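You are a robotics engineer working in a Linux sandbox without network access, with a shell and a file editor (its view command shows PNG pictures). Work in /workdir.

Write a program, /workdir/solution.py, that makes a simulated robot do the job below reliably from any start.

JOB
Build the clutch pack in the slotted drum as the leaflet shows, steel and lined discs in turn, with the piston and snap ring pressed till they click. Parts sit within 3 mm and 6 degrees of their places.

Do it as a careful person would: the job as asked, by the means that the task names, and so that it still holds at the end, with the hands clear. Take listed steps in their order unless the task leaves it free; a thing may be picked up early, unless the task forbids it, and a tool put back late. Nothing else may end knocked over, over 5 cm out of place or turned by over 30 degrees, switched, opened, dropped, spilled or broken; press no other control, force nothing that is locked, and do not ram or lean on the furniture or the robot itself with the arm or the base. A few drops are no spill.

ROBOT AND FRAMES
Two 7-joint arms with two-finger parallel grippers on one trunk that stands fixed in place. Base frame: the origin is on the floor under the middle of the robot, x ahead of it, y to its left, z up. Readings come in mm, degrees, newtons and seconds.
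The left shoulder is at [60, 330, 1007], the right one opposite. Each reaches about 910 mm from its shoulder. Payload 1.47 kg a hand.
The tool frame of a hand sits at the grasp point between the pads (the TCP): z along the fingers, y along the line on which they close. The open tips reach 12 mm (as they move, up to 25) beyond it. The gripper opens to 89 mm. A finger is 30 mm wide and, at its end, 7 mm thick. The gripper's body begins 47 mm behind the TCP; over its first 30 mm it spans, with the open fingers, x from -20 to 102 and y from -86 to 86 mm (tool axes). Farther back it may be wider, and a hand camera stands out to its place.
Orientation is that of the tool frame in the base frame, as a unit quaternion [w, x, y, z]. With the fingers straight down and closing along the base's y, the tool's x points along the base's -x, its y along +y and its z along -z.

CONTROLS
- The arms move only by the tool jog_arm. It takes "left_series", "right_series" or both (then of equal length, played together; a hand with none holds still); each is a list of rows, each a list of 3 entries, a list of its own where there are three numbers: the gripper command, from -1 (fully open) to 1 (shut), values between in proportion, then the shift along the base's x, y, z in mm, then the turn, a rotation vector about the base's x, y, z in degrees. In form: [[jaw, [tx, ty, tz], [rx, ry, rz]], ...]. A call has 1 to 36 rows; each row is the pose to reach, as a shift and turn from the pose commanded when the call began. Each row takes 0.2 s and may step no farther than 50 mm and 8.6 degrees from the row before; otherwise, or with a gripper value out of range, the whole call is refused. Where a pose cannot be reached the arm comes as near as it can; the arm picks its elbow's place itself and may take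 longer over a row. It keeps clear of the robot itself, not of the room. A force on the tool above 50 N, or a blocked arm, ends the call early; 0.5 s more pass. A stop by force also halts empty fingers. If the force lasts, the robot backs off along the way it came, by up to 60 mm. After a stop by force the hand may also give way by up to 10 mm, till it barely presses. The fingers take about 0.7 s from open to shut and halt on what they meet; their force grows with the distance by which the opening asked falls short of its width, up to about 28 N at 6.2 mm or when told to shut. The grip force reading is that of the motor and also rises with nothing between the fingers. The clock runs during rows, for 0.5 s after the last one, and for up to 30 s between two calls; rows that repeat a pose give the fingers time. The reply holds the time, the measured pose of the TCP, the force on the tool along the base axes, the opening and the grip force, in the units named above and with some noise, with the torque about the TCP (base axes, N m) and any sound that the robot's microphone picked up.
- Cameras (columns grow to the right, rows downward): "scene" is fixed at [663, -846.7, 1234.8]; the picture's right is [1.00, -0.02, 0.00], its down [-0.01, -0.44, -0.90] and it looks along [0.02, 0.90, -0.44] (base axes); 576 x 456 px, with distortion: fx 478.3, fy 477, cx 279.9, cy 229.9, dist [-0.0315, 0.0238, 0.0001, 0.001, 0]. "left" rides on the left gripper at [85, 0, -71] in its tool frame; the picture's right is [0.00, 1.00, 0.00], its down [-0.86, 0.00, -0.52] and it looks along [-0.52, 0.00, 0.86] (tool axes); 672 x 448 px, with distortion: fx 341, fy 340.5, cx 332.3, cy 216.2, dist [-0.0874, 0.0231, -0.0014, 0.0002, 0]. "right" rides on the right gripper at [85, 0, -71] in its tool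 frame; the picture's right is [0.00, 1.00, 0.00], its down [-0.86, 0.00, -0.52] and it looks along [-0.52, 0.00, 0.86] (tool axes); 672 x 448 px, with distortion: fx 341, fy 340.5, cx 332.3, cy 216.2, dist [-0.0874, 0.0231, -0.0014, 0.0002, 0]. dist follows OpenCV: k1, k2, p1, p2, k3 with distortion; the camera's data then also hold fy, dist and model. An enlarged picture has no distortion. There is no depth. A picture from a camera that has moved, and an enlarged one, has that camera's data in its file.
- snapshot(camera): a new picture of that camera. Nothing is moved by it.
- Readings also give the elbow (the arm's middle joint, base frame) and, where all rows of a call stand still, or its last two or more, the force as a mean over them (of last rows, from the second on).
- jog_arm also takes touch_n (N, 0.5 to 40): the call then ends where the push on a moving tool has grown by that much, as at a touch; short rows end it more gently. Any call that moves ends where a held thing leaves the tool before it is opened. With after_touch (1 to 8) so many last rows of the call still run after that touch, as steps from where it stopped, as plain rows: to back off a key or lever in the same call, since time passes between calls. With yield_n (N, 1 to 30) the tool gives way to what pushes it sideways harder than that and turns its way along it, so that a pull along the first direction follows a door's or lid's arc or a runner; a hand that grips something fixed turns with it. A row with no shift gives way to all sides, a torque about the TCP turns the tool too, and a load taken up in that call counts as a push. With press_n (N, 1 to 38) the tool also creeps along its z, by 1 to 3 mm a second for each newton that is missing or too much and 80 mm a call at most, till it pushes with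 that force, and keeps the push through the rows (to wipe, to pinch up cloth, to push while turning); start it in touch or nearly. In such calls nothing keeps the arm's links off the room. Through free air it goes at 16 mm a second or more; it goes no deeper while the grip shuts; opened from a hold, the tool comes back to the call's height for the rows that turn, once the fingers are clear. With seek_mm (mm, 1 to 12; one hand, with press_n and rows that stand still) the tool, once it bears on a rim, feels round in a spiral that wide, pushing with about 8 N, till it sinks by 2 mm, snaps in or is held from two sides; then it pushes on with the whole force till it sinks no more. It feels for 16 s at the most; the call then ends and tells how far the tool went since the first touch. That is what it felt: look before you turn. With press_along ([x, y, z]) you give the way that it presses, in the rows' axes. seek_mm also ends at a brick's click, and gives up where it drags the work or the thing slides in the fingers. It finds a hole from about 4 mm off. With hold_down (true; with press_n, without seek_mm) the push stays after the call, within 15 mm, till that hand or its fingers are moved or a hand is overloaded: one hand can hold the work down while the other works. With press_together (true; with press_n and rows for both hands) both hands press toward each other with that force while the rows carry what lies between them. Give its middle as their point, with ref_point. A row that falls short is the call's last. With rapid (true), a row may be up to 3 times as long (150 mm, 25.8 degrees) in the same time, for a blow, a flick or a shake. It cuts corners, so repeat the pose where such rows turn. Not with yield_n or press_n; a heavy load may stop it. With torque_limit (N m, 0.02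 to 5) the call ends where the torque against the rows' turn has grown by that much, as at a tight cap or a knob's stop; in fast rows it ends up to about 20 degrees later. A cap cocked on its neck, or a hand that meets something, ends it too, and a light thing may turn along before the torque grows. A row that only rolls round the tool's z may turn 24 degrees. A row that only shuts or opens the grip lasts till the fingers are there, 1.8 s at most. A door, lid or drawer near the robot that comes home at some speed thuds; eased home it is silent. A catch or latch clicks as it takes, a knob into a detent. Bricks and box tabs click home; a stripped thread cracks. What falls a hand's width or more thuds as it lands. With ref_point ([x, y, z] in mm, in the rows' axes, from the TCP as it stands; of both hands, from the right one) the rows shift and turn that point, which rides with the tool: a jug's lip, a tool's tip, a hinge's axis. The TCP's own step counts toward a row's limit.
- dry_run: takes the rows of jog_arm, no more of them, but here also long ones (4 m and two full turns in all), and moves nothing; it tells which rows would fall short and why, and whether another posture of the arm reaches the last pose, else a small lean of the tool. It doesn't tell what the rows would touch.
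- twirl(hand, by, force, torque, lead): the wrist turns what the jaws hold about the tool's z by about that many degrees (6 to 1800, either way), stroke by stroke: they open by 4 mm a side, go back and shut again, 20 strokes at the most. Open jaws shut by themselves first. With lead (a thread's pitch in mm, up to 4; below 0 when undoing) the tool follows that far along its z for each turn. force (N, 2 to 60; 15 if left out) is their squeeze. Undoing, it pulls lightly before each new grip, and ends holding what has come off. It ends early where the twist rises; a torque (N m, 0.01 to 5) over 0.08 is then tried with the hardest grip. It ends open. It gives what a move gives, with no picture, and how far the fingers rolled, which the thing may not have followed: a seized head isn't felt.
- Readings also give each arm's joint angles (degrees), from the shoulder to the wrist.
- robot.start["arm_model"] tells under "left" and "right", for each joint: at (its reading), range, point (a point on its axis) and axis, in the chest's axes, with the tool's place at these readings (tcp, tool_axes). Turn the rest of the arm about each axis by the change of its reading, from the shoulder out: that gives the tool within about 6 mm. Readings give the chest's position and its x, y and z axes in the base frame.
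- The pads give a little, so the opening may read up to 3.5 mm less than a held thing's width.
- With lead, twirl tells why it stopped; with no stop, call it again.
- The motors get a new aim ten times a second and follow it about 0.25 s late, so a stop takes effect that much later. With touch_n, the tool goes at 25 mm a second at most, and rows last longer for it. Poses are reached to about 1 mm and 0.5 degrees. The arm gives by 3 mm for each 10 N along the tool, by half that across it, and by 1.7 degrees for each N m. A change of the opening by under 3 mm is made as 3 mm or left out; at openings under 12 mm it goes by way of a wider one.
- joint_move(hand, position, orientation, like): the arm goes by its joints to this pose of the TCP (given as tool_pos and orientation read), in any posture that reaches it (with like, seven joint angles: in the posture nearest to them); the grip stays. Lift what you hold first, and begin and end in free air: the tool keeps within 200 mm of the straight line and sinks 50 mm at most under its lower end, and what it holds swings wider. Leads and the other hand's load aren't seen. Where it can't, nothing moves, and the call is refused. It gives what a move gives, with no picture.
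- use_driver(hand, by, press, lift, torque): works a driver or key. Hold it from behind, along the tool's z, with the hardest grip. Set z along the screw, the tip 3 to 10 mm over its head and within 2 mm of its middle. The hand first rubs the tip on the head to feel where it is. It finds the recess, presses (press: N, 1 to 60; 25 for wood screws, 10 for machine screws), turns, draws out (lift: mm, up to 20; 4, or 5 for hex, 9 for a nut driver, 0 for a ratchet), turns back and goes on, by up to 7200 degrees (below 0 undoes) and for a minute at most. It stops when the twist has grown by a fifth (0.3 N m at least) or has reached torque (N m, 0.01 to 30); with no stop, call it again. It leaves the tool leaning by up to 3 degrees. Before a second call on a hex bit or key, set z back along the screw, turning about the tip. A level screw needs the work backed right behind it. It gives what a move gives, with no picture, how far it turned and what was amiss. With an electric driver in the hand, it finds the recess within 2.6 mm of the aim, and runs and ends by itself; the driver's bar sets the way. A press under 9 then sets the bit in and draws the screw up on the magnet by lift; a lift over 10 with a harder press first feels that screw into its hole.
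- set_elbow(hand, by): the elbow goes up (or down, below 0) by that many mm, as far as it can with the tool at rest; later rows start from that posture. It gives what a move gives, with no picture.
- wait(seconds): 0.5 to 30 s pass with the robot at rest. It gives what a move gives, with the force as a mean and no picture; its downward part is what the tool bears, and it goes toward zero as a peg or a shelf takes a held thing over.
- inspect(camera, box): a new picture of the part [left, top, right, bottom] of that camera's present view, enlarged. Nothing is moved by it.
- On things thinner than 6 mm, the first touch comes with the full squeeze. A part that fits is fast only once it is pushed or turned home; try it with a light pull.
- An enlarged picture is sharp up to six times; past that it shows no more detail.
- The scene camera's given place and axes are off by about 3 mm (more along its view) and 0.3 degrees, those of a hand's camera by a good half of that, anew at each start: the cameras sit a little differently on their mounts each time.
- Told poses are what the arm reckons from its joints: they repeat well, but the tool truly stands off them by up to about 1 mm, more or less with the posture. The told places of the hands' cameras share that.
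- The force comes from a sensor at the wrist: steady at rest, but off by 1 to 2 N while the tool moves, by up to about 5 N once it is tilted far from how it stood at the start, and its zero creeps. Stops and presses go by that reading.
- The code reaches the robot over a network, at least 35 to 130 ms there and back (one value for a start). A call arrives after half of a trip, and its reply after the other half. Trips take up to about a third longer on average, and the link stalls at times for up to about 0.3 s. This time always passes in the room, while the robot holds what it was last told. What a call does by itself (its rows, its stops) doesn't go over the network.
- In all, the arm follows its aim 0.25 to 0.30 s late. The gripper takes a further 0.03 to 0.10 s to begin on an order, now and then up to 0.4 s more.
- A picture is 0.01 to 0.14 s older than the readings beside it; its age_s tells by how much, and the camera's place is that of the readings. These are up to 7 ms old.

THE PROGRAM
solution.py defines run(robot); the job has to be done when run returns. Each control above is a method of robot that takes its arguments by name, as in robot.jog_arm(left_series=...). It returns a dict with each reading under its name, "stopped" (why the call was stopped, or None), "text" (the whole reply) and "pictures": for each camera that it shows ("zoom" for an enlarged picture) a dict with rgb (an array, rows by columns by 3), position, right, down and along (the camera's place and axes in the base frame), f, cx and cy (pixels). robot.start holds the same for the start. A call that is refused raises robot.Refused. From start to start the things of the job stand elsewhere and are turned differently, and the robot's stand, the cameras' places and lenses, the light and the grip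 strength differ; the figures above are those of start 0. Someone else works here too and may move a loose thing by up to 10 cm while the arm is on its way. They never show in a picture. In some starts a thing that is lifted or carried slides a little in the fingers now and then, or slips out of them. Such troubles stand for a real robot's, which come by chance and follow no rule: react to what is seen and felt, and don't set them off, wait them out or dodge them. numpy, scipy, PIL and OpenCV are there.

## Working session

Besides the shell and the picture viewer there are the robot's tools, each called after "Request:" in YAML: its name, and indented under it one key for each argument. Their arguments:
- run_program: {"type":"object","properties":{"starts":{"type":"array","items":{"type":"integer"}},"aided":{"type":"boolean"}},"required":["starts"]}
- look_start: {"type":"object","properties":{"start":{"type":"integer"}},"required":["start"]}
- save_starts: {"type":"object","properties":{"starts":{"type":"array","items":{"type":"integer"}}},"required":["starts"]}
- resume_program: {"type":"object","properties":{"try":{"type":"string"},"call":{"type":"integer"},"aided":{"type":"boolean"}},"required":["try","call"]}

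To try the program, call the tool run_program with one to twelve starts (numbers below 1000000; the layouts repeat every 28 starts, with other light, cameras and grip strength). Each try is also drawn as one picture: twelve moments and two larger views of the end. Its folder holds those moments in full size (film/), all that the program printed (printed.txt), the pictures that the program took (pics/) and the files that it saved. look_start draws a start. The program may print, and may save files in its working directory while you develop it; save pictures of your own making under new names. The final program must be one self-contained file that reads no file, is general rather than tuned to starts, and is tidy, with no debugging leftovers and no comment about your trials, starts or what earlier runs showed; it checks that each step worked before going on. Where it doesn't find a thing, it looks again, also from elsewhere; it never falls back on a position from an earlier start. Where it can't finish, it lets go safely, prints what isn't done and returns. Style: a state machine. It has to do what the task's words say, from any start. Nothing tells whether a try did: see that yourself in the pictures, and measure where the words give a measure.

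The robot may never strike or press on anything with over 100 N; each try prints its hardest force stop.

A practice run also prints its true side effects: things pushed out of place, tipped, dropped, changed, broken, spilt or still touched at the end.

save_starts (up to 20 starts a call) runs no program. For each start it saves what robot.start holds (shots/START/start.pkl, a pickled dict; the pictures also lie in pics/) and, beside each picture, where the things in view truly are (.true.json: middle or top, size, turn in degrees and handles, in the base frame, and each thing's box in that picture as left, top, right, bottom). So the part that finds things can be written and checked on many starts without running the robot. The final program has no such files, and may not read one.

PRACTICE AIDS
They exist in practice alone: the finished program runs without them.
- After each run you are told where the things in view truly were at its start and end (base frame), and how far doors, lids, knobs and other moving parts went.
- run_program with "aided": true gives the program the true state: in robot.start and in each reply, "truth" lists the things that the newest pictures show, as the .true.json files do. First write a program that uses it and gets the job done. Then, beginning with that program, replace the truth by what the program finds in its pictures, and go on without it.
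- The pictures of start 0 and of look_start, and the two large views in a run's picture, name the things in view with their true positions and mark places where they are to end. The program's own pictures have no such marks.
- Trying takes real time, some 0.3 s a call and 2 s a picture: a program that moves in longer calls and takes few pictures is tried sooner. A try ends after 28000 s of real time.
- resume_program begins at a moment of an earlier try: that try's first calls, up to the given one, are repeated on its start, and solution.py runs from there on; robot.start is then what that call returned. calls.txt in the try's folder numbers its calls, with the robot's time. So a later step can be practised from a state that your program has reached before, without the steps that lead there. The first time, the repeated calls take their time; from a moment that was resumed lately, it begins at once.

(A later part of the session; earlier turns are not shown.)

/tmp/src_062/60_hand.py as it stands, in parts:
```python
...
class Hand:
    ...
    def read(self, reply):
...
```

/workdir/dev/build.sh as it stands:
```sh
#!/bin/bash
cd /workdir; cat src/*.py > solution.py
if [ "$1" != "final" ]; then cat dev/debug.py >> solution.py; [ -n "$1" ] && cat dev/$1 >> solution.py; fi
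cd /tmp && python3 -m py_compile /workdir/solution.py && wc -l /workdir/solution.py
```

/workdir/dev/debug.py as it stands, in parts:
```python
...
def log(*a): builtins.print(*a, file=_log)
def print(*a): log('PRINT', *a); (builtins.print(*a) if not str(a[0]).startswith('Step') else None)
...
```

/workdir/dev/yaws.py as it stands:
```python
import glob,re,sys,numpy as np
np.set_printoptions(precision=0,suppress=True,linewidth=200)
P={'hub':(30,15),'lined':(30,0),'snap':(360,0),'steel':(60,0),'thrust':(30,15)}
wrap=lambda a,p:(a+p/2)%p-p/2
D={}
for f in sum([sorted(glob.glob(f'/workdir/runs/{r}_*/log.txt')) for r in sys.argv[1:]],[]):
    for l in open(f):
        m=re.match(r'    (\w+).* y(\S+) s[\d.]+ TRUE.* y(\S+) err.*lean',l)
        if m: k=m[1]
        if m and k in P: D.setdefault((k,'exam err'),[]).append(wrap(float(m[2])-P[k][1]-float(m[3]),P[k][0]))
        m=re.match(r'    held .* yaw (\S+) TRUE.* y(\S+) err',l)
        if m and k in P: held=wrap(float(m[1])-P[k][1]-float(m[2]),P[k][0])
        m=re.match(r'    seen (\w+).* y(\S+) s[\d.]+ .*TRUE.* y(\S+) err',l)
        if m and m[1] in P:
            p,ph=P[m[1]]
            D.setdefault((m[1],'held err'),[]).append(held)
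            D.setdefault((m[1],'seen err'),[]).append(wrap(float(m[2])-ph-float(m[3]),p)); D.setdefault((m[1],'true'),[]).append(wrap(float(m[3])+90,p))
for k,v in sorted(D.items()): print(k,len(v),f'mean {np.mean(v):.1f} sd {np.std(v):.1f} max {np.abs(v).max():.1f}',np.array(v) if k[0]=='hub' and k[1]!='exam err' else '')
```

```bash
cd /workdir && python3 dev/sum.py 064; for s in 426 427; do awk '/Step 1:/{p=1} /Step 3:/{p=0} p' runs/064_start$s/log.txt | grep -v "^   #\|^#" | cut -c1-190; echo; done
```

```text
064_start426 steps 14 survey#447 mesh0s[]
064_start427 steps 14 survey#366 mesh23s[5.5, 5.5]
PRINT Step 1: the piston is in.
    cpu 9
    spring [589.4 -11.6 770.8] t0.5 y0.1 s0.69 TRUE [590.0, -12.0, 766.0] t0 y-90 err [-0.6  0.4  0.3] r lean 12 depth 8 w59 cost 6.6 dir 40
    cpu 7
    close spri [ 0.  -0.4  0.1] 0.0  [-0.6  0.1  0.5]
    held [-0.7 -0.4 -2.6] [ 0.1  1.8 -0.1] s0.69 tilt 2.4 yaw -0.3 TRUE [590.0, -12.0, 794.0] t1 y-90 err [-0.7  0.6 -1.6]
    held [-0.7  0.1 -2.2] [-0.1  0.9 -0.3] s0.69 tilt 0.7 yaw -0.2 TRUE [745.0, -49.0, 847.0] t2 y-90 err [-0.6  0.1 -1.6]
    drum [744.4 -49.5 826.6] y-89.9 moved [-0.2  0.2  0. ] s0.74 n230 TRUE [745.0, -50.0, 791.0] t0 y-90 e
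    drop 10.0 dir 40 to [745.1 -49.4 821.5]
    drum [744.2 -49.4 826.6] y-89.6 moved [-0.2  0.1 -0. ] s0.79 n756 TRUE [745.0, -50.0, 791.0] t0 y-90 e
    seen spring [743.6 -50.  792. ] t1.0 y0.4 s0.76 [-0.6 -0.6 -1.6] TRUE [744.0, -50.0, 789.0] t0 y-92 err [-0.4  0.  -1.5]
PRINT Step 2: the spring pack is in.
    thrust [589.3 -92.1 766. ] t0.2 y-14.9 s0.75 TRUE [590.0, -92.0, 764.0] t0 y-90 err [-0.7 -0.1  0. ] r lean 9 depth 7 w34 cost 5.6 dir 85
    close thru [-0.4  0.5 -0.2] -0.0  [-1.   0.4 -0.2]
    held [-0.8 -0.9 -1.5] [-3.2  0.1  0.2] s0.67 tilt 2.7 yaw -14.9 TRUE [589.0, -92.0, 792.0] t1 y-90 err [-1.3 -0.1 -1.5]
    held [-0.4 -1.2 -0.2] [-2.2  0.8  0.2] s0.66 tilt 1.3 yaw -74.7 TRUE [745.0, -50.0, 847.0] t2 y-150 err [-0.7  0.6 -0.9]
    drum [744.3 -49.3 826.6] y-89.5 moved [0.1 0.1 0. ] s0.67 n250 TRUE [745.0, -50.0, 791.0] t0 y-90 e
    drop 6.0 dir 25 to [741.3 -50.9 823.1]
    drum [744.3 -49.6 826.6] y-89.4 moved [ 0.  -0.3 -0. ] s0.72 n773 TRUE [745.0, -50.0, 791.0] t0 y-90 e
    seen thrust [744.5 -49.8 796.6] t2.3 y-73.1 s0.65 [ 0.2 -0.2 -1. ] TRUE [745.0, -50.0, 796.0] t0 y-148 err [-0.6  0.2 -1.4]

PRINT Step 1: the piston is in.
    cpu 8
    spring [595.6 -13.9 770.9] t0.8 y0.3 s0.73 TRUE [595.0, -14.0, 766.0] t0 y-87 err [0.6 0.1 0.4] r lean 12 depth 10 w59 cost 6.5 dir 10
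    cpu 7
    close spri [ 0.2 -0.6 -0.1] 0.0  [ 0.8 -0.5  0.3]
    held [-0.8 -0.  -1.6] [0.  0.6 3. ] s0.72 tilt 1.2 yaw 3.1 TRUE [595.0, -14.0, 794.0] t0 y-87 err [ 0.4 -0.8 -0.2]
    held [-0.9 -0.2 -2. ] [0.3 0.4 2.9] s0.73 tilt 0.6 yaw -0.2 TRUE [745.0, -50.0, 849.0] t1 y-90 err [ 0.6 -1.  -0.7]
    drum [745.6 -50.8 826.6] y-90.0 moved [ 0.3 -0.3  0. ] s0.78 n207 TRUE [745.0, -50.0, 791.0] t0 y-90 e
    drop 29.0 dir 7 to [746.7 -50.5 838.2]
    drum [745.5 -50.7 826.6] y-90.0 moved [-0.1  0.   0. ] s0.78 n747 TRUE [745.0, -50.0, 791.0] t0 y-90 e
    seen spring [745.9 -50.3 792.1] t1.5 y-0.0 s0.72 [ 0.4  0.5 -1.5] TRUE [745.0, -50.0, 789.0] t0 y-92 err [ 0.8 -0.4 -1.4]
PRINT Step 2: the spring pack is in.
    thrust [590.3 -92.5 765.7] t0.2 y15.0 s0.84 TRUE [590.0, -92.0, 764.0] t0 y-90 err [ 0.3 -0.5 -0.3] r lean 9 depth 7 w34 cost 5.6 dir 85
    close thru [ 0.   0.6 -0.3] -0.1  [ 0.3  0.1 -0.6]
    held [-0.1 -0.1 -1.4] [-2.8 -0.4  0.3] s0.74 tilt 2.3 yaw 15.1 TRUE [590.0, -92.0, 790.0] t0 y-90 err [ 0.7 -0.2 -0.8]
    held [-0.2 -0.7 -1.3] [-1.6 -0.5  0. ] s0.68 tilt 1.2 yaw -45.5 TRUE [744.0, -50.0, 845.0] t2 y-150 err [ 0.9 -0.9 -0.5]
    drum [745.7 -50.9 826.6] y-90.0 moved [ 0.2 -0.1  0. ] s0.72 n250 TRUE [745.0, -50.0, 791.0] t0 y-90 e
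    drop 5.0 dir 25 to [742.6 -52.7 823.3]
    drum [745.5 -50.9 826.6] y-90.1 moved [-0.2 -0.  -0. ] s0.75 n767 TRUE [745.0, -50.0, 791.0] t0 y-90 e
    seen thrust [745.8 -50.9 796.7] t2.4 y-73.1 s0.74 [ 0.3  0.  -0.9] TRUE [745.0, -50.0, 796.0] t0 y-148 err [ 0.7 -0.9 -1.3]
```

```bash
cd /workdir && for d in runs/05[2-9]_start* runs/06[12]_start*; do [ -f $d/log.txt ] && python3 - $d <<'E'
import sys,re
d=sys.argv[1]; L=open(d+'/log.txt').read().split('\n'); on=False; out=[]
for l in L:
    if 'Step 1:' in l: on=True
    if 'Step 2:' in l: on=False
    if not on: continue
    m=re.match(r'    spring.* y(\S+) s[\d.]+ TRUE.* y(\S+) err.*\] (\w lean \d+ depth \d+).*dir (\S+)',l)
    if m: out.append(f'exam {m[1]}/{float(m[2])+90:.0f} {m[3]} dir {m[4]}')
    m=re.match(r'    held .* yaw (\S+) TRUE.* y(\S+) err',l)
    if m: out.append(f'held {m[1]}/{float(m[2])+90:.0f}')
    m=re.match(r'    drop (\S+) dir (\S+)',l)
    if m: out.append(f'drop {m[1]} dir {m[2]}')
    m=re.match(r'    seen spring.* y(\S+) s[\d.]+ .*TRUE.* y(\S+) err',l)
    if m: out.append(f'END {float(m[2])+90:.0f}')
if out: print(d[5:],' | '.join(out)[:220])
E
done
```

```text
052_start14 exam -0.0/0 r lean 15 depth 12 dir 70 | held -0.4/0 | held 0.5/1 | drop 33.0 dir 70 | END 1
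052_start17 exam 0.1/8 l lean 15 depth 10 dir -20 | held 7.4/7 | held 0.6/0 | drop 33.0 dir -27 | END 0
052_start18 exam -0.4/0 r lean 12 depth 7 dir 49 | held -0.0/0 | held 0.3/0 | drop 33.0 dir 50 | END 2
052_start182 exam -0.4/0 r lean 12 depth 12 dir 70 | held -0.1/0 | held 0.4/0 | drop 16.0 dir 69 | END 0
052_start183 exam 0.1/3 l lean 12 depth 10 dir -20 | held 2.7/3 | held -0.4/0 | drop 33.0 dir -23 | END 1
052_start185 exam 0.2/8 l lean 15 depth 10 dir -20 | held 7.5/8 | held 0.3/0 | drop 16.0 dir -27 | END 0
052_start187 exam 0.1/0 r lean 12 depth 11 dir 0 | held -0.2/0 | held 0.3/0 | drop 33.0 dir 0 | END -1
052_start189 exam -0.3/0 r lean 9 depth 8 dir 10 | held 0.5/0 | held -0.1/0 | drop 12.0 dir 10 | END 1
062_start215 exam -0.2/0 r lean 12 depth 8 dir 40 | held -0.3/0 | exam -0.1/-10 r lean 12 depth 7 dir -10 | held -9.5/-10 | held -0.7/-1 | drop 10.0 dir 0 | END 0
062_start300 exam -0.1/0 l lean 15 depth 10 dir -0 | held 0.4/0 | held -0.2/0 | drop 16.0 dir -0 | END 0
062_start310 exam -0.0/-3 r lean 12 depth 9 dir 30 | held -3.9/-3 | held 0.5/0 | drop 29.0 dir 34 | END 1
062_start311 exam 0.0/-1 r lean 9 depth 9 dir 10 | held -0.8/-1 | held -0.8/-1 | drop 12.0 dir 11 | END 1
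062_start312 exam 0.5/0 r lean 9 depth 8 dir 40 | held -0.3/0 | held -0.5/0 | drop 12.0 dir 41 | END -3
062_start313 exam 0.2/-4 l lean 15 depth 10 dir 0 | held -4.3/-5 | held 0.2/0 | drop 16.0 dir 5 | END -2
062_start314 exam 0.0/0 r lean 12 depth 8 dir 30 | held 0.0/0 | held 0.3/0 | drop 33.0 dir 30 | END 3
062_start315 exam 0.1/3 r lean 12 depth 10 dir 10 | held 3.2/3 | held -0.2/0 | drop 14.0 dir 7 | END -1
062_start316 exam 0.4/-1 r lean 0 depth 9 dir -50 | held -0.6/-1 | held -0.9/0 | drop 34.0 dir -49 | END -2
062_start317 exam -0.2/0 r lean 9 depth 9 dir 50 | held 0.1/0 | held -0.0/0 | drop 34.0 dir 50 | END 4
062_start318 exam 0.2/-3 r lean 12 depth 10 dir 10 | held -2.2/-3 | held -0.3/0 | drop 19.0 dir 13 | END 1
062_start356 exam -0.2/0 l lean 15 depth 10 dir -0 | held 0.2/0 | held -0.5/0 | drop 29.0 dir 0 | END 1
```

Request:
run_program:
  starts: [432,433,434,435,436,437,438,439,440,441,442,443]
  aided: true

```text
start 432: the program ran to its end; ended at 896 s after 664 calls; force stops 0; side effects: none; picture: runs/065_start432/film.png
truly, at the start (base frame, mm): return spring pack middle [593.0, -28.0, 766.0], turned -94.0 degrees; needle thrust race middle [590.0, -92.0, 764.0], turned -90.0 degrees; lugged steel disc middle [620.0, 100.0, 763.0], turned -57.0 degrees; lined disc middle [619.0, -199.0, 773.0], turned -84.0 degrees; lugged steel disc middle [755.0, 100.0, 763.0], turned -65.0 degrees; lined disc middle [752.0, -189.0, 763.0], turned -93.0 degrees; lugged steel disc middle [618.0, 238.0, 763.0], turned -41.0 degrees; lined disc middle [617.0, -328.0, 763.0], turned -87.0 degrees; lugged steel disc middle [755.0, 230.0, 763.0], turned -62.0 degrees; lined disc middle [754.0, -311.0, 763.0], turned -92.0 degrees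; thick backing disc middle [604.0, 367.0, 764.0], turned -54.0 degrees; splined hub middle [571.0, -213.0, 775.0], turned -83.0 degrees; apply piston middle [590.0, 246.0, 773.0], turned -65.0 degrees; snap ring middle [673.0, -444.0, 760.0], turned -85.0 degrees
truly, at the end (base frame, mm): return spring pack middle [745.0, -50.0, 789.0], turned -92.0 degrees; needle thrust race middle [745.0, -50.0, 796.0], turned -147.0 degrees; lugged steel disc middle [745.0, -50.0, 803.0], turned -91.0 degrees; lined disc middle [744.0, -50.0, 815.0], turned -90.0 degrees; lugged steel disc middle [745.0, -50.0, 798.0], turned -90.0 degrees; lined disc middle [744.0, -50.0, 801.0], turned -90.0 degrees; lugged steel disc middle [745.0, -50.0, 813.0], turned -90.0 degrees; lined disc middle [745.0, -50.0, 810.0], turned -60.0 degrees; lugged steel disc middle [745.0, -50.0, 808.0], turned -91.0 degrees; lined disc middle [745.0, -50.0, 805.0], turned -90.0 degrees; thick backing disc middle [746.0, -50.0, 818.0], turned -90.0 degrees; splined hub middle [745.0, -50.0, 814.0], turned -60.0 degrees; apply piston middle [745.0, -50.0, 788.0], turned -87.0 degrees; snap ring middle [745.0, -50.0, 822.0], turned -91.0 degrees
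The clutch pack is built.

start 433: the program ran to its end; ended at 923 s after 671 calls; force stops 0; side effects: none; picture: runs/065_start433/film.png
truly, at the start (base frame, mm): return spring pack middle [590.0, -12.0, 766.0], turned -90.0 degrees; needle thrust race middle [590.0, -92.0, 764.0], turned -90.0 degrees; lugged steel disc middle [599.0, 99.0, 763.0], turned -61.0 degrees; lined disc middle [618.0, -207.0, 763.0], turned -81.0 degrees; lugged steel disc middle [764.0, 86.0, 763.0], turned -63.0 degrees; lined disc middle [759.0, -204.0, 763.0], turned -91.0 degrees; lugged steel disc middle [620.0, 230.0, 763.0], turned -54.0 degrees; lined disc middle [625.0, -318.0, 763.0], turned -93.0 degrees; lugged steel disc middle [755.0, 230.0, 763.0], turned -62.0 degrees; lined disc middle [755.0, -341.0, 763.0], turned -92.0 degrees; thick backing disc middle [603.0, 362.0, 764.0], turned -49.0 degrees; splined hub middle [759.0, -557.0, 766.0], turned 89.0 degrees; apply piston middle [754.0, 245.0, 773.0], turned -164.0 degrees; snap ring middle [624.0, -466.0, 763.0], turned -88.0 degrees
truly, at the end (base frame, mm): return spring pack middle [745.0, -50.0, 789.0], turned -88.0 degrees; lugged steel disc middle [745.0, -50.0, 803.0], turned -91.0 degrees; lined disc middle [745.0, -50.0, 805.0], turned -61.0 degrees; lugged steel disc middle [745.0, -49.0, 798.0], turned -91.0 degrees; lined disc middle [745.0, -50.0, 801.0], turned -91.0 degrees; lugged steel disc middle [745.0, -50.0, 808.0], turned -91.0 degrees; lined disc middle [745.0, -50.0, 815.0], turned -91.0 degrees; lugged steel disc middle [745.0, -50.0, 813.0], turned -91.0 degrees; lined disc middle [745.0, -50.0, 810.0], turned -91.0 degrees; thick backing disc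 middle [745.0, -50.0, 818.0], turned -91.0 degrees; splined hub middle [745.0, -50.0, 814.0], turned 119.0 degrees; apply piston middle [745.0, -50.0, 788.0], turned 174.0 degrees; snap ring middle [745.0, -49.0, 822.0], turned -91.0 degrees
The clutch pack is built.

start 434: the program ran to its end; ended at 986 s after 700 calls; force stops 0; side effects: none; picture: runs/065_start434/film.png
truly, at the start (base frame, mm): return spring pack middle [590.0, -12.0, 766.0], turned -90.0 degrees; needle thrust race middle [588.0, -93.0, 764.0], turned -89.0 degrees; lugged steel disc middle [620.0, 100.0, 763.0], turned -57.0 degrees; lined disc middle [620.0, -200.0, 763.0], turned -87.0 degrees; lugged steel disc middle [755.0, 100.0, 763.0], turned -65.0 degrees; lined disc middle [729.0, -207.0, 763.0], turned -91.0 degrees; lugged steel disc middle [608.0, 238.0, 763.0], turned -58.0 degrees; lined disc middle [624.0, -327.0, 763.0], turned -84.0 degrees; lugged steel disc middle [755.0, 230.0, 763.0], turned -62.0 degrees; lined disc middle [734.0, -345.0, 760.0], turned -88.0 degrees; thick backing disc middle [641.0, 369.0, 764.0], turned -88.0 degrees; splined hub middle [591.0, -439.0, 781.0], turned -74.0 degrees; apply piston middle [761.0, 264.0, 773.0], turned 114.0 degrees; snap ring middle [620.0, -460.0, 763.0], turned -90.0 degrees
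truly, at the end (base frame, mm): return spring pack middle [745.0, -50.0, 789.0], turned -88.0 degrees; needle thrust race middle [745.0, -50.0, 796.0], turned -149.0 degrees; lugged steel disc middle [745.0, -50.0, 803.0], turned -90.0 degrees; lined disc middle [745.0, -50.0, 805.0], turned -90.0 degrees; lugged steel disc middle [745.0, -50.0, 798.0], turned -90.0 degrees; lined disc middle [745.0, -49.0, 801.0], turned -120.0 degrees; lugged steel disc middle [745.0, -50.0, 808.0], turned -90.0 degrees; lined disc middle [745.0, -50.0, 815.0], turned -60.0 degrees; lugged steel disc middle [745.0, -50.0, 813.0], turned -90.0 degrees; lined disc middle [745.0, -50.0, 810.0], turned 0.0 degrees; thick backing disc middle [745.0, -50.0, 818.0], turned -150.0 degrees; splined hub middle [745.0, -50.0, 814.0], turned -30.0 degrees; apply piston middle [745.0, -50.0, 788.0], turned 93.0 degrees; snap ring middle [745.0, -50.0, 822.0], turned -91.0 degrees
The clutch pack is built.

start 435: the program ran to its end; ended at 942 s after 659 calls; force stops 0; side effects: none; picture: runs/065_start435/film.png
truly, at the start (base frame, mm): return spring pack middle [584.0, 84.0, 766.0], turned -87.0 degrees; needle thrust race middle [592.0, 10.0, 764.0], turned -89.0 degrees; lugged steel disc middle [620.0, 200.0, 763.0], turned -57.0 degrees; lined disc middle [624.0, -92.0, 763.0], turned -84.0 degrees; lugged steel disc middle [755.0, 200.0, 763.0], turned -65.0 degrees; lined disc middle [751.0, -111.0, 763.0], turned -96.0 degrees; lugged steel disc middle [606.0, 325.0, 763.0], turned -61.0 degrees; lined disc middle [619.0, -226.0, 763.0], turned -87.0 degrees; lugged steel disc middle [757.0, 332.0, 763.0], turned -65.0 degrees; lined disc middle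 [756.0, -226.0, 763.0], turned -95.0 degrees; thick backing disc middle [605.0, 463.0, 764.0], turned -54.0 degrees; splined hub middle [804.0, -329.0, 770.0], turned 87.0 degrees; apply piston middle [717.0, 334.0, 773.0], turned 91.0 degrees; snap ring middle [670.0, -359.0, 760.0], turned -92.0 degrees; slotted drum middle [745.0, 50.0, 791.0], turned -90.0 degrees
truly, at the end (base frame, mm): return spring pack middle [745.0, 49.0, 789.0], turned -91.0 degrees; needle thrust race middle [746.0, 50.0, 796.0], turned -31.0 degrees; lugged steel disc middle [745.0, 49.0, 803.0], turned -90.0 degrees; lined disc middle [745.0, 49.0, 805.0], turned -90.0 degrees; lugged steel disc middle [745.0, 49.0, 798.0], turned -90.0 degrees; lined disc middle [745.0, 49.0, 801.0], turned -90.0 degrees; lugged steel disc middle [745.0, 49.0, 808.0], turned -90.0 degrees; lined disc middle [745.0, 49.0, 815.0], turned -90.0 degrees; lugged steel disc middle [745.0, 49.0, 813.0], turned -90.0 degrees; lined disc middle [745.0, 49.0, 810.0], turned -90.0 degrees; thick backing disc middle [745.0, 49.0, 818.0], turned -90.0 degrees; splined hub middle [745.0, 49.0, 814.0], turned 120.0 degrees; apply piston middle [745.0, 49.0, 788.0], turned 61.0 degrees; snap ring middle [745.0, 50.0, 822.0], turned -91.0 degrees
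The clutch pack is built.

start 436: the program ran to its end; ended at 997 s after 709 calls; force stops 0; side effects: none; picture: runs/065_start436/film.png
truly, at the start (base frame, mm): return spring pack middle [590.0, -112.0, 766.0], turned -90.0 degrees; needle thrust race middle [590.0, -189.0, 764.0], turned -89.0 degrees; lugged steel disc middle [620.0, 0.0, 763.0], turned -57.0 degrees; lined disc middle [614.0, -291.0, 763.0], turned -85.0 degrees; lugged steel disc middle [755.0, 0.0, 763.0], turned -65.0 degrees; lined disc middle [754.0, -306.0, 763.0], turned -87.0 degrees; lugged steel disc middle [620.0, 130.0, 763.0], turned -54.0 degrees; lined disc middle [620.0, -430.0, 763.0], turned -84.0 degrees; lugged steel disc middle [755.0, 130.0, 763.0], turned -62.0 degrees; lined disc middle [755.0, -430.0, 763.0], turned -92.0 degrees; thick backing disc middle [606.0, 262.0, 764.0], turned -65.0 degrees; splined hub middle [730.0, -458.0, 781.0], turned 47.0 degrees; apply piston middle [742.0, 151.0, 773.0], turned 29.0 degrees; snap ring middle [615.0, -575.0, 763.0], turned -88.0 degrees
truly, at the end (base frame, mm): return spring pack middle [745.0, -150.0, 789.0], turned -90.0 degrees; lugged steel disc middle [744.0, -150.0, 803.0], turned -33.0 degrees; lined disc middle [744.0, -150.0, 805.0], turned -63.0 degrees; lugged steel disc middle [744.0, -150.0, 798.0], turned -93.0 degrees; lined disc middle [744.0, -150.0, 801.0], turned -63.0 degrees; lugged steel disc middle [744.0, -150.0, 808.0], turned -93.0 degrees; lined disc middle [744.0, -150.0, 810.0], turned -63.0 degrees; lugged steel disc middle [744.0, -150.0, 813.0], turned -92.0 degrees; lined disc middle [744.0, -150.0, 815.0], turned -63.0 degrees; thick backing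 disc middle [744.0, -150.0, 818.0], turned -92.0 degrees; splined hub middle [744.0, -150.0, 814.0], turned 87.0 degrees; apply piston middle [745.0, -150.0, 788.0], turned 17.0 degrees; snap ring middle [745.0, -150.0, 822.0], turned -93.0 degrees; slotted drum middle [745.0, -150.0, 791.0], turned -92.0 degrees
The clutch pack is built.

start 437: the program ran to its end; ended at 1092 s after 723 calls; force stops 0; side effects: none; picture: runs/065_start437/film.png
truly, at the start (base frame, mm): return spring pack middle [587.0, 23.0, 766.0], turned -82.0 degrees; needle thrust race middle [590.0, -42.0, 764.0], turned -90.0 degrees; lugged steel disc middle [620.0, 150.0, 763.0], turned -57.0 degrees; lined disc middle [642.0, -140.0, 763.0], turned -85.0 degrees; lugged steel disc middle [768.0, 134.0, 762.0], turned -72.0 degrees; lined disc middle [759.0, -159.0, 763.0], turned -92.0 degrees; lugged steel disc middle [620.0, 280.0, 763.0], turned -54.0 degrees; lined disc middle [620.0, -257.0, 763.0], turned -89.0 degrees; lugged steel disc middle [756.0, 282.0, 763.0], turned -64.0 degrees; lined disc middle [759.0, -285.0, 763.0], turned -92.0 degrees; thick backing disc middle [632.0, 417.0, 764.0], turned -60.0 degrees; splined hub middle [606.0, -414.0, 778.0], turned 91.0 degrees; apply piston middle [732.0, 272.0, 773.0], turned -168.0 degrees; snap ring middle [643.0, -391.0, 763.0], turned -95.0 degrees
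truly, at the end (base frame, mm): return spring pack middle [745.0, 0.0, 789.0], turned -89.0 degrees; needle thrust race middle [746.0, 0.0, 796.0], turned -30.0 degrees; lugged steel disc middle [745.0, 0.0, 803.0], turned -88.0 degrees; lined disc middle [745.0, 0.0, 805.0], turned -117.0 degrees; lugged steel disc middle [745.0, 0.0, 798.0], turned -88.0 degrees; lined disc middle [745.0, 0.0, 801.0], turned -87.0 degrees; lugged steel disc middle [745.0, 0.0, 813.0], turned -88.0 degrees; lined disc middle [745.0, 0.0, 810.0], turned -88.0 degrees; lugged steel disc middle [745.0, 0.0, 808.0], turned -88.0 degrees; lined disc middle [745.0, 0.0, 815.0], turned -87.0 degrees; thick backing disc middle [745.0, 0.0, 818.0], turned -88.0 degrees; splined hub middle [745.0, 0.0, 814.0], turned 122.0 degrees; apply piston middle [745.0, 0.0, 788.0], turned 173.0 degrees; snap ring middle [745.0, 0.0, 822.0], turned -88.0 degrees
The clutch pack is built.

start 438: the program ran to its end; ended at 935 s after 686 calls; force stops 0; side effects: none; picture: runs/065_start438/film.png
truly, at the start (base frame, mm): return spring pack middle [590.0, -12.0, 766.0], turned -90.0 degrees; needle thrust race middle [590.0, -92.0, 764.0], turned -90.0 degrees; lugged steel disc middle [620.0, 100.0, 763.0], turned -57.0 degrees; lined disc middle [620.0, -200.0, 763.0], turned -87.0 degrees; lugged steel disc middle [757.0, 87.0, 763.0], turned -63.0 degrees; lined disc middle [740.0, -201.0, 763.0], turned -92.0 degrees; lugged steel disc middle [620.0, 230.0, 763.0], turned -54.0 degrees; lined disc middle [613.0, -341.0, 763.0], turned -85.0 degrees; lugged steel disc middle [756.0, 230.0, 763.0], turned -61.0 degrees; lined disc middle [743.0, -333.0, 763.0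], turned -66.0 degrees; thick backing disc middle [621.0, 381.0, 764.0], turned -58.0 degrees; splined hub middle [806.0, -316.0, 775.0], turned -98.0 degrees; apply piston middle [722.0, 212.0, 773.0], turned -62.0 degrees; snap ring middle [623.0, -467.0, 763.0], turned -84.0 degrees
truly, at the end (base frame, mm): return spring pack middle [745.0, -50.0, 789.0], turned -93.0 degrees; needle thrust race middle [745.0, -50.0, 796.0], turned -148.0 degrees; lugged steel disc middle [745.0, -51.0, 803.0], turned -90.0 degrees; lined disc middle [746.0, -50.0, 805.0], turned -90.0 degrees; lugged steel disc middle [746.0, -50.0, 798.0], turned -90.0 degrees; lined disc middle [745.0, -51.0, 801.0], turned 0.0 degrees; lugged steel disc middle [745.0, -50.0, 808.0], turned -90.0 degrees; lined disc middle [745.0, -50.0, 810.0], turned -60.0 degrees; lugged steel disc middle [745.0, -50.0, 813.0], turned -90.0 degrees; lined disc middle [745.0, -51.0, 815.0], turned -60.0 degrees; thick backing disc middle [745.0, -50.0, 818.0], turned -89.0 degrees; splined hub middle [745.0, -51.0, 814.0], turned -90.0 degrees; apply piston middle [745.0, -50.0, 788.0], turned -82.0 degrees; snap ring middle [745.0, -50.0, 822.0], turned -90.0 degrees
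The clutch pack is built.

start 439: the program ran to its end; ended at 914 s after 663 calls; force stops 0; side effects: none; picture: runs/065_start439/film.png
truly, at the start (base frame, mm): return spring pack middle [590.0, -12.0, 766.0], turned -90.0 degrees; needle thrust race middle [590.0, -92.0, 764.0], turned -90.0 degrees; lugged steel disc middle [620.0, 100.0, 763.0], turned -57.0 degrees; lined disc middle [620.0, -200.0, 763.0], turned -87.0 degrees; lugged steel disc middle [754.0, 82.0, 763.0], turned -67.0 degrees; lined disc middle [751.0, -209.0, 763.0], turned -90.0 degrees; lugged steel disc middle [620.0, 230.0, 763.0], turned -54.0 degrees; lined disc middle [627.0, -314.0, 764.0], turned -90.0 degrees; lugged steel disc middle [755.0, 230.0, 763.0], turned -62.0 degrees; lined disc middle [761.0, -368.0, 762.0], turned -87.0 degrees; thick backing disc middle [607.0, 371.0, 764.0], turned -51.0 degrees; splined hub middle [561.0, -336.0, 774.0], turned 149.0 degrees; apply piston middle [747.0, 314.0, 772.0], turned -80.0 degrees; snap ring middle [616.0, -441.0, 762.0], turned -83.0 degrees
truly, at the end (base frame, mm): return spring pack middle [745.0, -49.0, 789.0], turned -86.0 degrees; needle thrust race middle [745.0, -50.0, 796.0], turned -148.0 degrees; lugged steel disc middle [745.0, -50.0, 803.0], turned -90.0 degrees; lined disc middle [745.0, -50.0, 805.0], turned -90.0 degrees; lugged steel disc middle [745.0, -50.0, 798.0], turned -90.0 degrees; lined disc middle [745.0, -50.0, 801.0], turned -90.0 degrees; lugged steel disc middle [745.0, -50.0, 813.0], turned -90.0 degrees; lined disc middle [745.0, -50.0, 815.0], turned -90.0 degrees; lugged steel disc middle [745.0, -50.0, 808.0], turned -90.0 degrees; lined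 disc middle [745.0, -50.0, 810.0], turned -60.0 degrees; thick backing disc middle [745.0, -50.0, 818.0], turned -91.0 degrees; splined hub middle [745.0, -50.0, 814.0], turned -180.0 degrees; apply piston middle [745.0, -50.0, 788.0], turned -111.0 degrees; snap ring middle [745.0, -50.0, 822.0], turned -90.0 degrees
The clutch pack is built.

start 440: the program ran to its end; ended at 950 s after 690 calls; force stops 0; side effects: none; picture: runs/065_start440/film.png
truly, at the start (base frame, mm): return spring pack middle [590.0, 38.0, 766.0], turned -90.0 degrees; needle thrust race middle [590.0, -42.0, 764.0], turned -90.0 degrees; lugged steel disc middle [620.0, 150.0, 763.0], turned -57.0 degrees; lined disc middle [625.0, -164.0, 763.0], turned -86.0 degrees; lugged steel disc middle [755.0, 138.0, 763.0], turned -81.0 degrees; lined disc middle [751.0, -153.0, 763.0], turned -104.0 degrees; lugged steel disc middle [620.0, 280.0, 763.0], turned -54.0 degrees; lined disc middle [620.0, -280.0, 763.0], turned -84.0 degrees; lugged steel disc middle [755.0, 280.0, 763.0], turned -62.0 degrees; lined disc middle [755.0, -281.0, 763.0], turned -102.0 degrees; thick backing disc middle [639.0, 415.0, 764.0], turned -66.0 degrees; splined hub middle [603.0, -162.0, 781.0], turned 113.0 degrees; apply piston middle [639.0, 203.0, 773.0], turned -6.0 degrees; snap ring middle [621.0, -409.0, 763.0], turned -88.0 degrees; slotted drum middle [745.0, 0.0, 791.0], turned -90.0 degrees
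truly, at the end (base frame, mm): return spring pack middle [745.0, 0.0, 789.0], turned -90.0 degrees; needle thrust race middle [745.0, 0.0, 796.0], turned -32.0 degrees; lugged steel disc middle [745.0, 0.0, 813.0], turned -89.0 degrees; lined disc middle [745.0, 0.0, 815.0], turned -90.0 degrees; lugged steel disc middle [745.0, -1.0, 798.0], turned -90.0 degrees; lined disc middle [745.0, 0.0, 801.0], turned -89.0 degrees; lugged steel disc middle [746.0, 0.0, 808.0], turned -90.0 degrees; lined disc middle [745.0, 0.0, 810.0], turned -60.0 degrees; lugged steel disc middle [745.0, 0.0, 803.0], turned -89.0 degrees; lined disc middle [745.0, 0.0, 805.0], turned -89.0 degrees; thick backing disc middle [745.0, 0.0, 818.0], turned -89.0 degrees; splined hub middle [745.0, 0.0, 814.0], turned 120.0 degrees; apply piston middle [745.0, 0.0, 788.0], turned -26.0 degrees; snap ring middle [745.0, 1.0, 822.0], turned -90.0 degrees
The clutch pack is built.

start 441: the program ran to its end; ended at 895 s after 647 calls; force stops 0; side effects: none; picture: runs/065_start441/film.png
truly, at the start (base frame, mm): return spring pack middle [590.0, -12.0, 766.0], turned -90.0 degrees; needle thrust race middle [590.0, -92.0, 764.0], turned -90.0 degrees; lugged steel disc middle [605.0, 100.0, 763.0], turned -63.0 degrees; lined disc middle [647.0, -194.0, 763.0], turned -93.0 degrees; lugged steel disc middle [771.0, 101.0, 763.0], turned -70.0 degrees; lined disc middle [760.0, -213.0, 763.0], turned -95.0 degrees; lugged steel disc middle [620.0, 230.0, 763.0], turned -54.0 degrees; lined disc middle [627.0, -332.0, 763.0], turned -85.0 degrees; lugged steel disc middle [757.0, 238.0, 763.0], turned -67.0 degrees; lined disc middle [758.0, -341.0, 763.0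], turned -86.0 degrees; thick backing disc middle [602.0, 366.0, 764.0], turned -53.0 degrees; splined hub middle [609.0, -431.0, 780.0], turned -2.0 degrees; apply piston middle [743.0, 399.0, 771.0], turned -172.0 degrees; snap ring middle [639.0, -465.0, 765.0], turned -90.0 degrees; slotted drum middle [745.0, -50.0, 791.0], turned -90.0 degrees
truly, at the end (base frame, mm): return spring pack middle [745.0, -51.0, 789.0], turned -91.0 degrees; needle thrust race middle [745.0, -51.0, 796.0], turned -147.0 degrees; lugged steel disc middle [745.0, -51.0, 803.0], turned -88.0 degrees; lined disc middle [745.0, -51.0, 805.0], turned -57.0 degrees; lugged steel disc middle [745.0, -51.0, 798.0], turned -87.0 degrees; lined disc middle [745.0, -51.0, 801.0], turned -87.0 degrees; lugged steel disc middle [745.0, -51.0, 813.0], turned -88.0 degrees; lined disc middle [745.0, -51.0, 815.0], turned -57.0 degrees; lugged steel disc middle [745.0, -51.0, 808.0], turned -88.0 degrees; lined disc middle [745.0, -51.0, 810.0], turned -57.0 degrees; thick backing disc middle [745.0, -51.0, 818.0], turned -148.0 degrees; splined hub middle [745.0, -51.0, 814.0], turned 33.0 degrees; apply piston middle [745.0, -51.0, 788.0], turned 151.0 degrees; snap ring middle [745.0, -50.0, 822.0], turned -88.0 degrees
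The clutch pack is built.

start 442: the program ran to its end; ended at 890 s after 636 calls; force stops 0; side effects: none; picture: runs/065_start442/film.png
truly, at the start (base frame, mm): return spring pack middle [590.0, -12.0, 766.0], turned -90.0 degrees; needle thrust race middle [590.0, -92.0, 764.0], turned -90.0 degrees; lugged steel disc middle [620.0, 100.0, 763.0], turned -57.0 degrees; lined disc middle [613.0, -203.0, 763.0], turned -85.0 degrees; lugged steel disc middle [755.0, 100.0, 763.0], turned -65.0 degrees; lined disc middle [727.0, -213.0, 763.0], turned -94.0 degrees; lugged steel disc middle [619.0, 230.0, 763.0], turned -54.0 degrees; lined disc middle [646.0, -337.0, 763.0], turned -91.0 degrees; lugged steel disc middle [755.0, 230.0, 763.0], turned -62.0 degrees; lined disc middle [753.0, -337.0, 763.0], turned -86.0 degrees; thick backing disc middle [603.0, 379.0, 762.0], turned -58.0 degrees; splined hub middle [842.0, -146.0, 766.0], turned -180.0 degrees; apply piston middle [680.0, 218.0, 773.0], turned -152.0 degrees; snap ring middle [628.0, -469.0, 763.0], turned -89.0 degrees; slotted drum middle [745.0, -50.0, 791.0], turned -90.0 degrees
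truly, at the end (base frame, mm): return spring pack middle [745.0, -50.0, 789.0], turned -87.0 degrees; needle thrust race middle [745.0, -50.0, 796.0], turned -148.0 degrees; lugged steel disc middle [745.0, -50.0, 803.0], turned -90.0 degrees; lined disc middle [745.0, -50.0, 805.0], turned -60.0 degrees; lugged steel disc middle [746.0, -50.0, 798.0], turned -90.0 degrees; lined disc middle [745.0, -50.0, 801.0], turned -150.0 degrees; lugged steel disc middle [745.0, -50.0, 813.0], turned -91.0 degrees; lined disc middle [745.0, -50.0, 815.0], turned -150.0 degrees; lugged steel disc middle [746.0, -51.0, 808.0], turned -90.0 degrees; lined disc middle [745.0, -50.0, 810.0], turned -60.0 degrees; thick backing disc middle [745.0, -50.0, 818.0], turned -30.0 degrees; splined hub middle [745.0, -50.0, 814.0], turned -179.0 degrees; apply piston middle [745.0, -50.0, 788.0], turned -173.0 degrees; snap ring middle [745.0, -50.0, 822.0], turned -90.0 degrees
The clutch pack is built.

start 443: the program ran to its end; ended at 902 s after 661 calls; force stops 0; side effects: none; picture: runs/065_start443/film.png
truly, at the start (base frame, mm): return spring pack middle [590.0, -12.0, 766.0], turned -90.0 degrees; needle thrust race middle [588.0, -81.0, 764.0], turned -93.0 degrees; lugged steel disc middle [620.0, 100.0, 763.0], turned -57.0 degrees; lined disc middle [620.0, -200.0, 763.0], turned -87.0 degrees; lugged steel disc middle [755.0, 100.0, 763.0], turned -65.0 degrees; lined disc middle [750.0, -196.0, 763.0], turned -98.0 degrees; lugged steel disc middle [620.0, 230.0, 763.0], turned -54.0 degrees; lined disc middle [620.0, -329.0, 763.0], turned -85.0 degrees; lugged steel disc middle [755.0, 230.0, 763.0], turned -62.0 degrees; lined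 disc middle [753.0, -349.0, 763.0], turned -89.0 degrees; thick backing disc middle [602.0, 363.0, 764.0], turned -64.0 degrees; splined hub middle [591.0, -386.0, 777.0], turned 178.0 degrees; apply piston middle [772.0, 375.0, 771.0], turned -58.0 degrees; snap ring middle [620.0, -460.0, 763.0], turned -90.0 degrees; slotted drum middle [745.0, -50.0, 791.0], turned -90.0 degrees
truly, at the end (base frame, mm): return spring pack middle [745.0, -50.0, 789.0], turned -88.0 degrees; needle thrust race middle [745.0, -50.0, 796.0], turned -148.0 degrees; lugged steel disc middle [745.0, -50.0, 803.0], turned -90.0 degrees; lined disc middle [745.0, -50.0, 805.0], turned -90.0 degrees; lugged steel disc middle [744.0, -50.0, 798.0], turned -90.0 degrees; lined disc middle [745.0, -50.0, 801.0], turned -90.0 degrees; lugged steel disc middle [745.0, -51.0, 813.0], turned -90.0 degrees; lined disc middle [745.0, -50.0, 815.0], turned -60.0 degrees; lugged steel disc middle [745.0, -51.0, 808.0], turned -90.0 degrees; lined disc middle [745.0, -51.0, 810.0], turned -60.0 degrees; thick backing disc middle [745.0, -50.0, 818.0], turned -150.0 degrees; splined hub middle [745.0, -50.0, 814.0], turned -150.0 degrees; apply piston middle [745.0, -50.0, 788.0], turned -77.0 degrees; snap ring middle [745.0, -50.0, 822.0], turned -90.0 degrees
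The clutch pack is built.
```

```bash
cd /workdir && python3 dev/sum.py 065; grep -H "seen thrust" runs/065_start43[36]/log.txt | cut -c1-200; python3 dev/yaws.py 064 065 | grep true
```

```text
065_start432 steps 14 aside:hub mesh0s[]
065_start433 steps 14 survey#440 mesh18s[5.5, 3.1]
065_start434 steps 14 survey#430 mesh14s[5.5] off:snap24/5#611[0,-2,0,-1,1,-4] NOTHELD:snap24/5#616 recover#618 survey#626 off:snap27/5#651[0,-2,0,-3,0,-4]
065_start435 steps 14 survey#425 mesh17s[5.5, -2.7]
065_start436 steps 14 survey#440 aside:hub put_back#590 aside:hub mesh19s[5.5, 6.0]
065_start437 steps 14 off:spring15/10#126[-1,0,-4,2,4,8] off:thrust12/7#168[1,0,-3,2,0,0] survey#373 SLID:hub15/11#577[0,1,-1,0,0,4] mesh47s[5.5, 5.5, 5.5, 7.0] examine>choose#647 aside:snap SLID:snap24/5#677[0,-2,0,-4,-1,-2]
065_start438 steps 14 survey#436 aside:hub mesh0s[]
065_start439 steps 14 aside:hub mesh0s[]
065_start440 steps 14 off:thrust12/7#162[-2,1,-3,1,4,-1] check>choose#192 nudge#192 recover#197 survey#439 aside:hub mesh16s[5.5]
065_start441 steps 14 mesh17s[5.5, -2.9]
065_start442 steps 14 off:thrust9/7#161[1,-2,-2,-2,-1,0] off:backin27/5#508[-1,0,2,0,1,0] mesh0s[]
065_start443 steps 14 aside:hub mesh0s[]
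runs/065_start433/log.txt:    seen thrust [744.6 -49.6 795.9] t3.0 y-73.0 s0.72 [-0.4  0.  -0.7] TRUE [745.0, -50.0, 796.0] t0 y-148 err [-0.5  0.3 -2.1]
runs/065_start436/log.txt:    seen thrust [ 745.5 -150.4  797.1] t0.9 y-73.2 s0.75 [ 0.1  0.2 -0.8] TRUE [745.0, -150.0, 796.0] t0 y-148 err [ 0.4 -0.4 -0.9]
('hub', 'true') 14 mean 0.1 sd 1.3 max 3.0 [ 0.  0.  0. -1.  0.  0. -3.  2.  0.  0.  0.  3.  1.  0.]
('lined', 'true') 56 mean 0.1 sd 0.3 max 1.0 
('snap', 'true') 14 mean 0.1 sd 1.1 max 2.0 
('steel', 'true') 56 mean -0.1 sd 0.3 max 1.0 
('thrust', 'true') 15 mean 0.5 sd 2.6 max 5.0 
```

```bash
cd /workdir && bash dev/build.sh final && cmp solution.py /tmp/final_063.py && echo identical
```

```text
1716 /workdir/solution.py
identical
```

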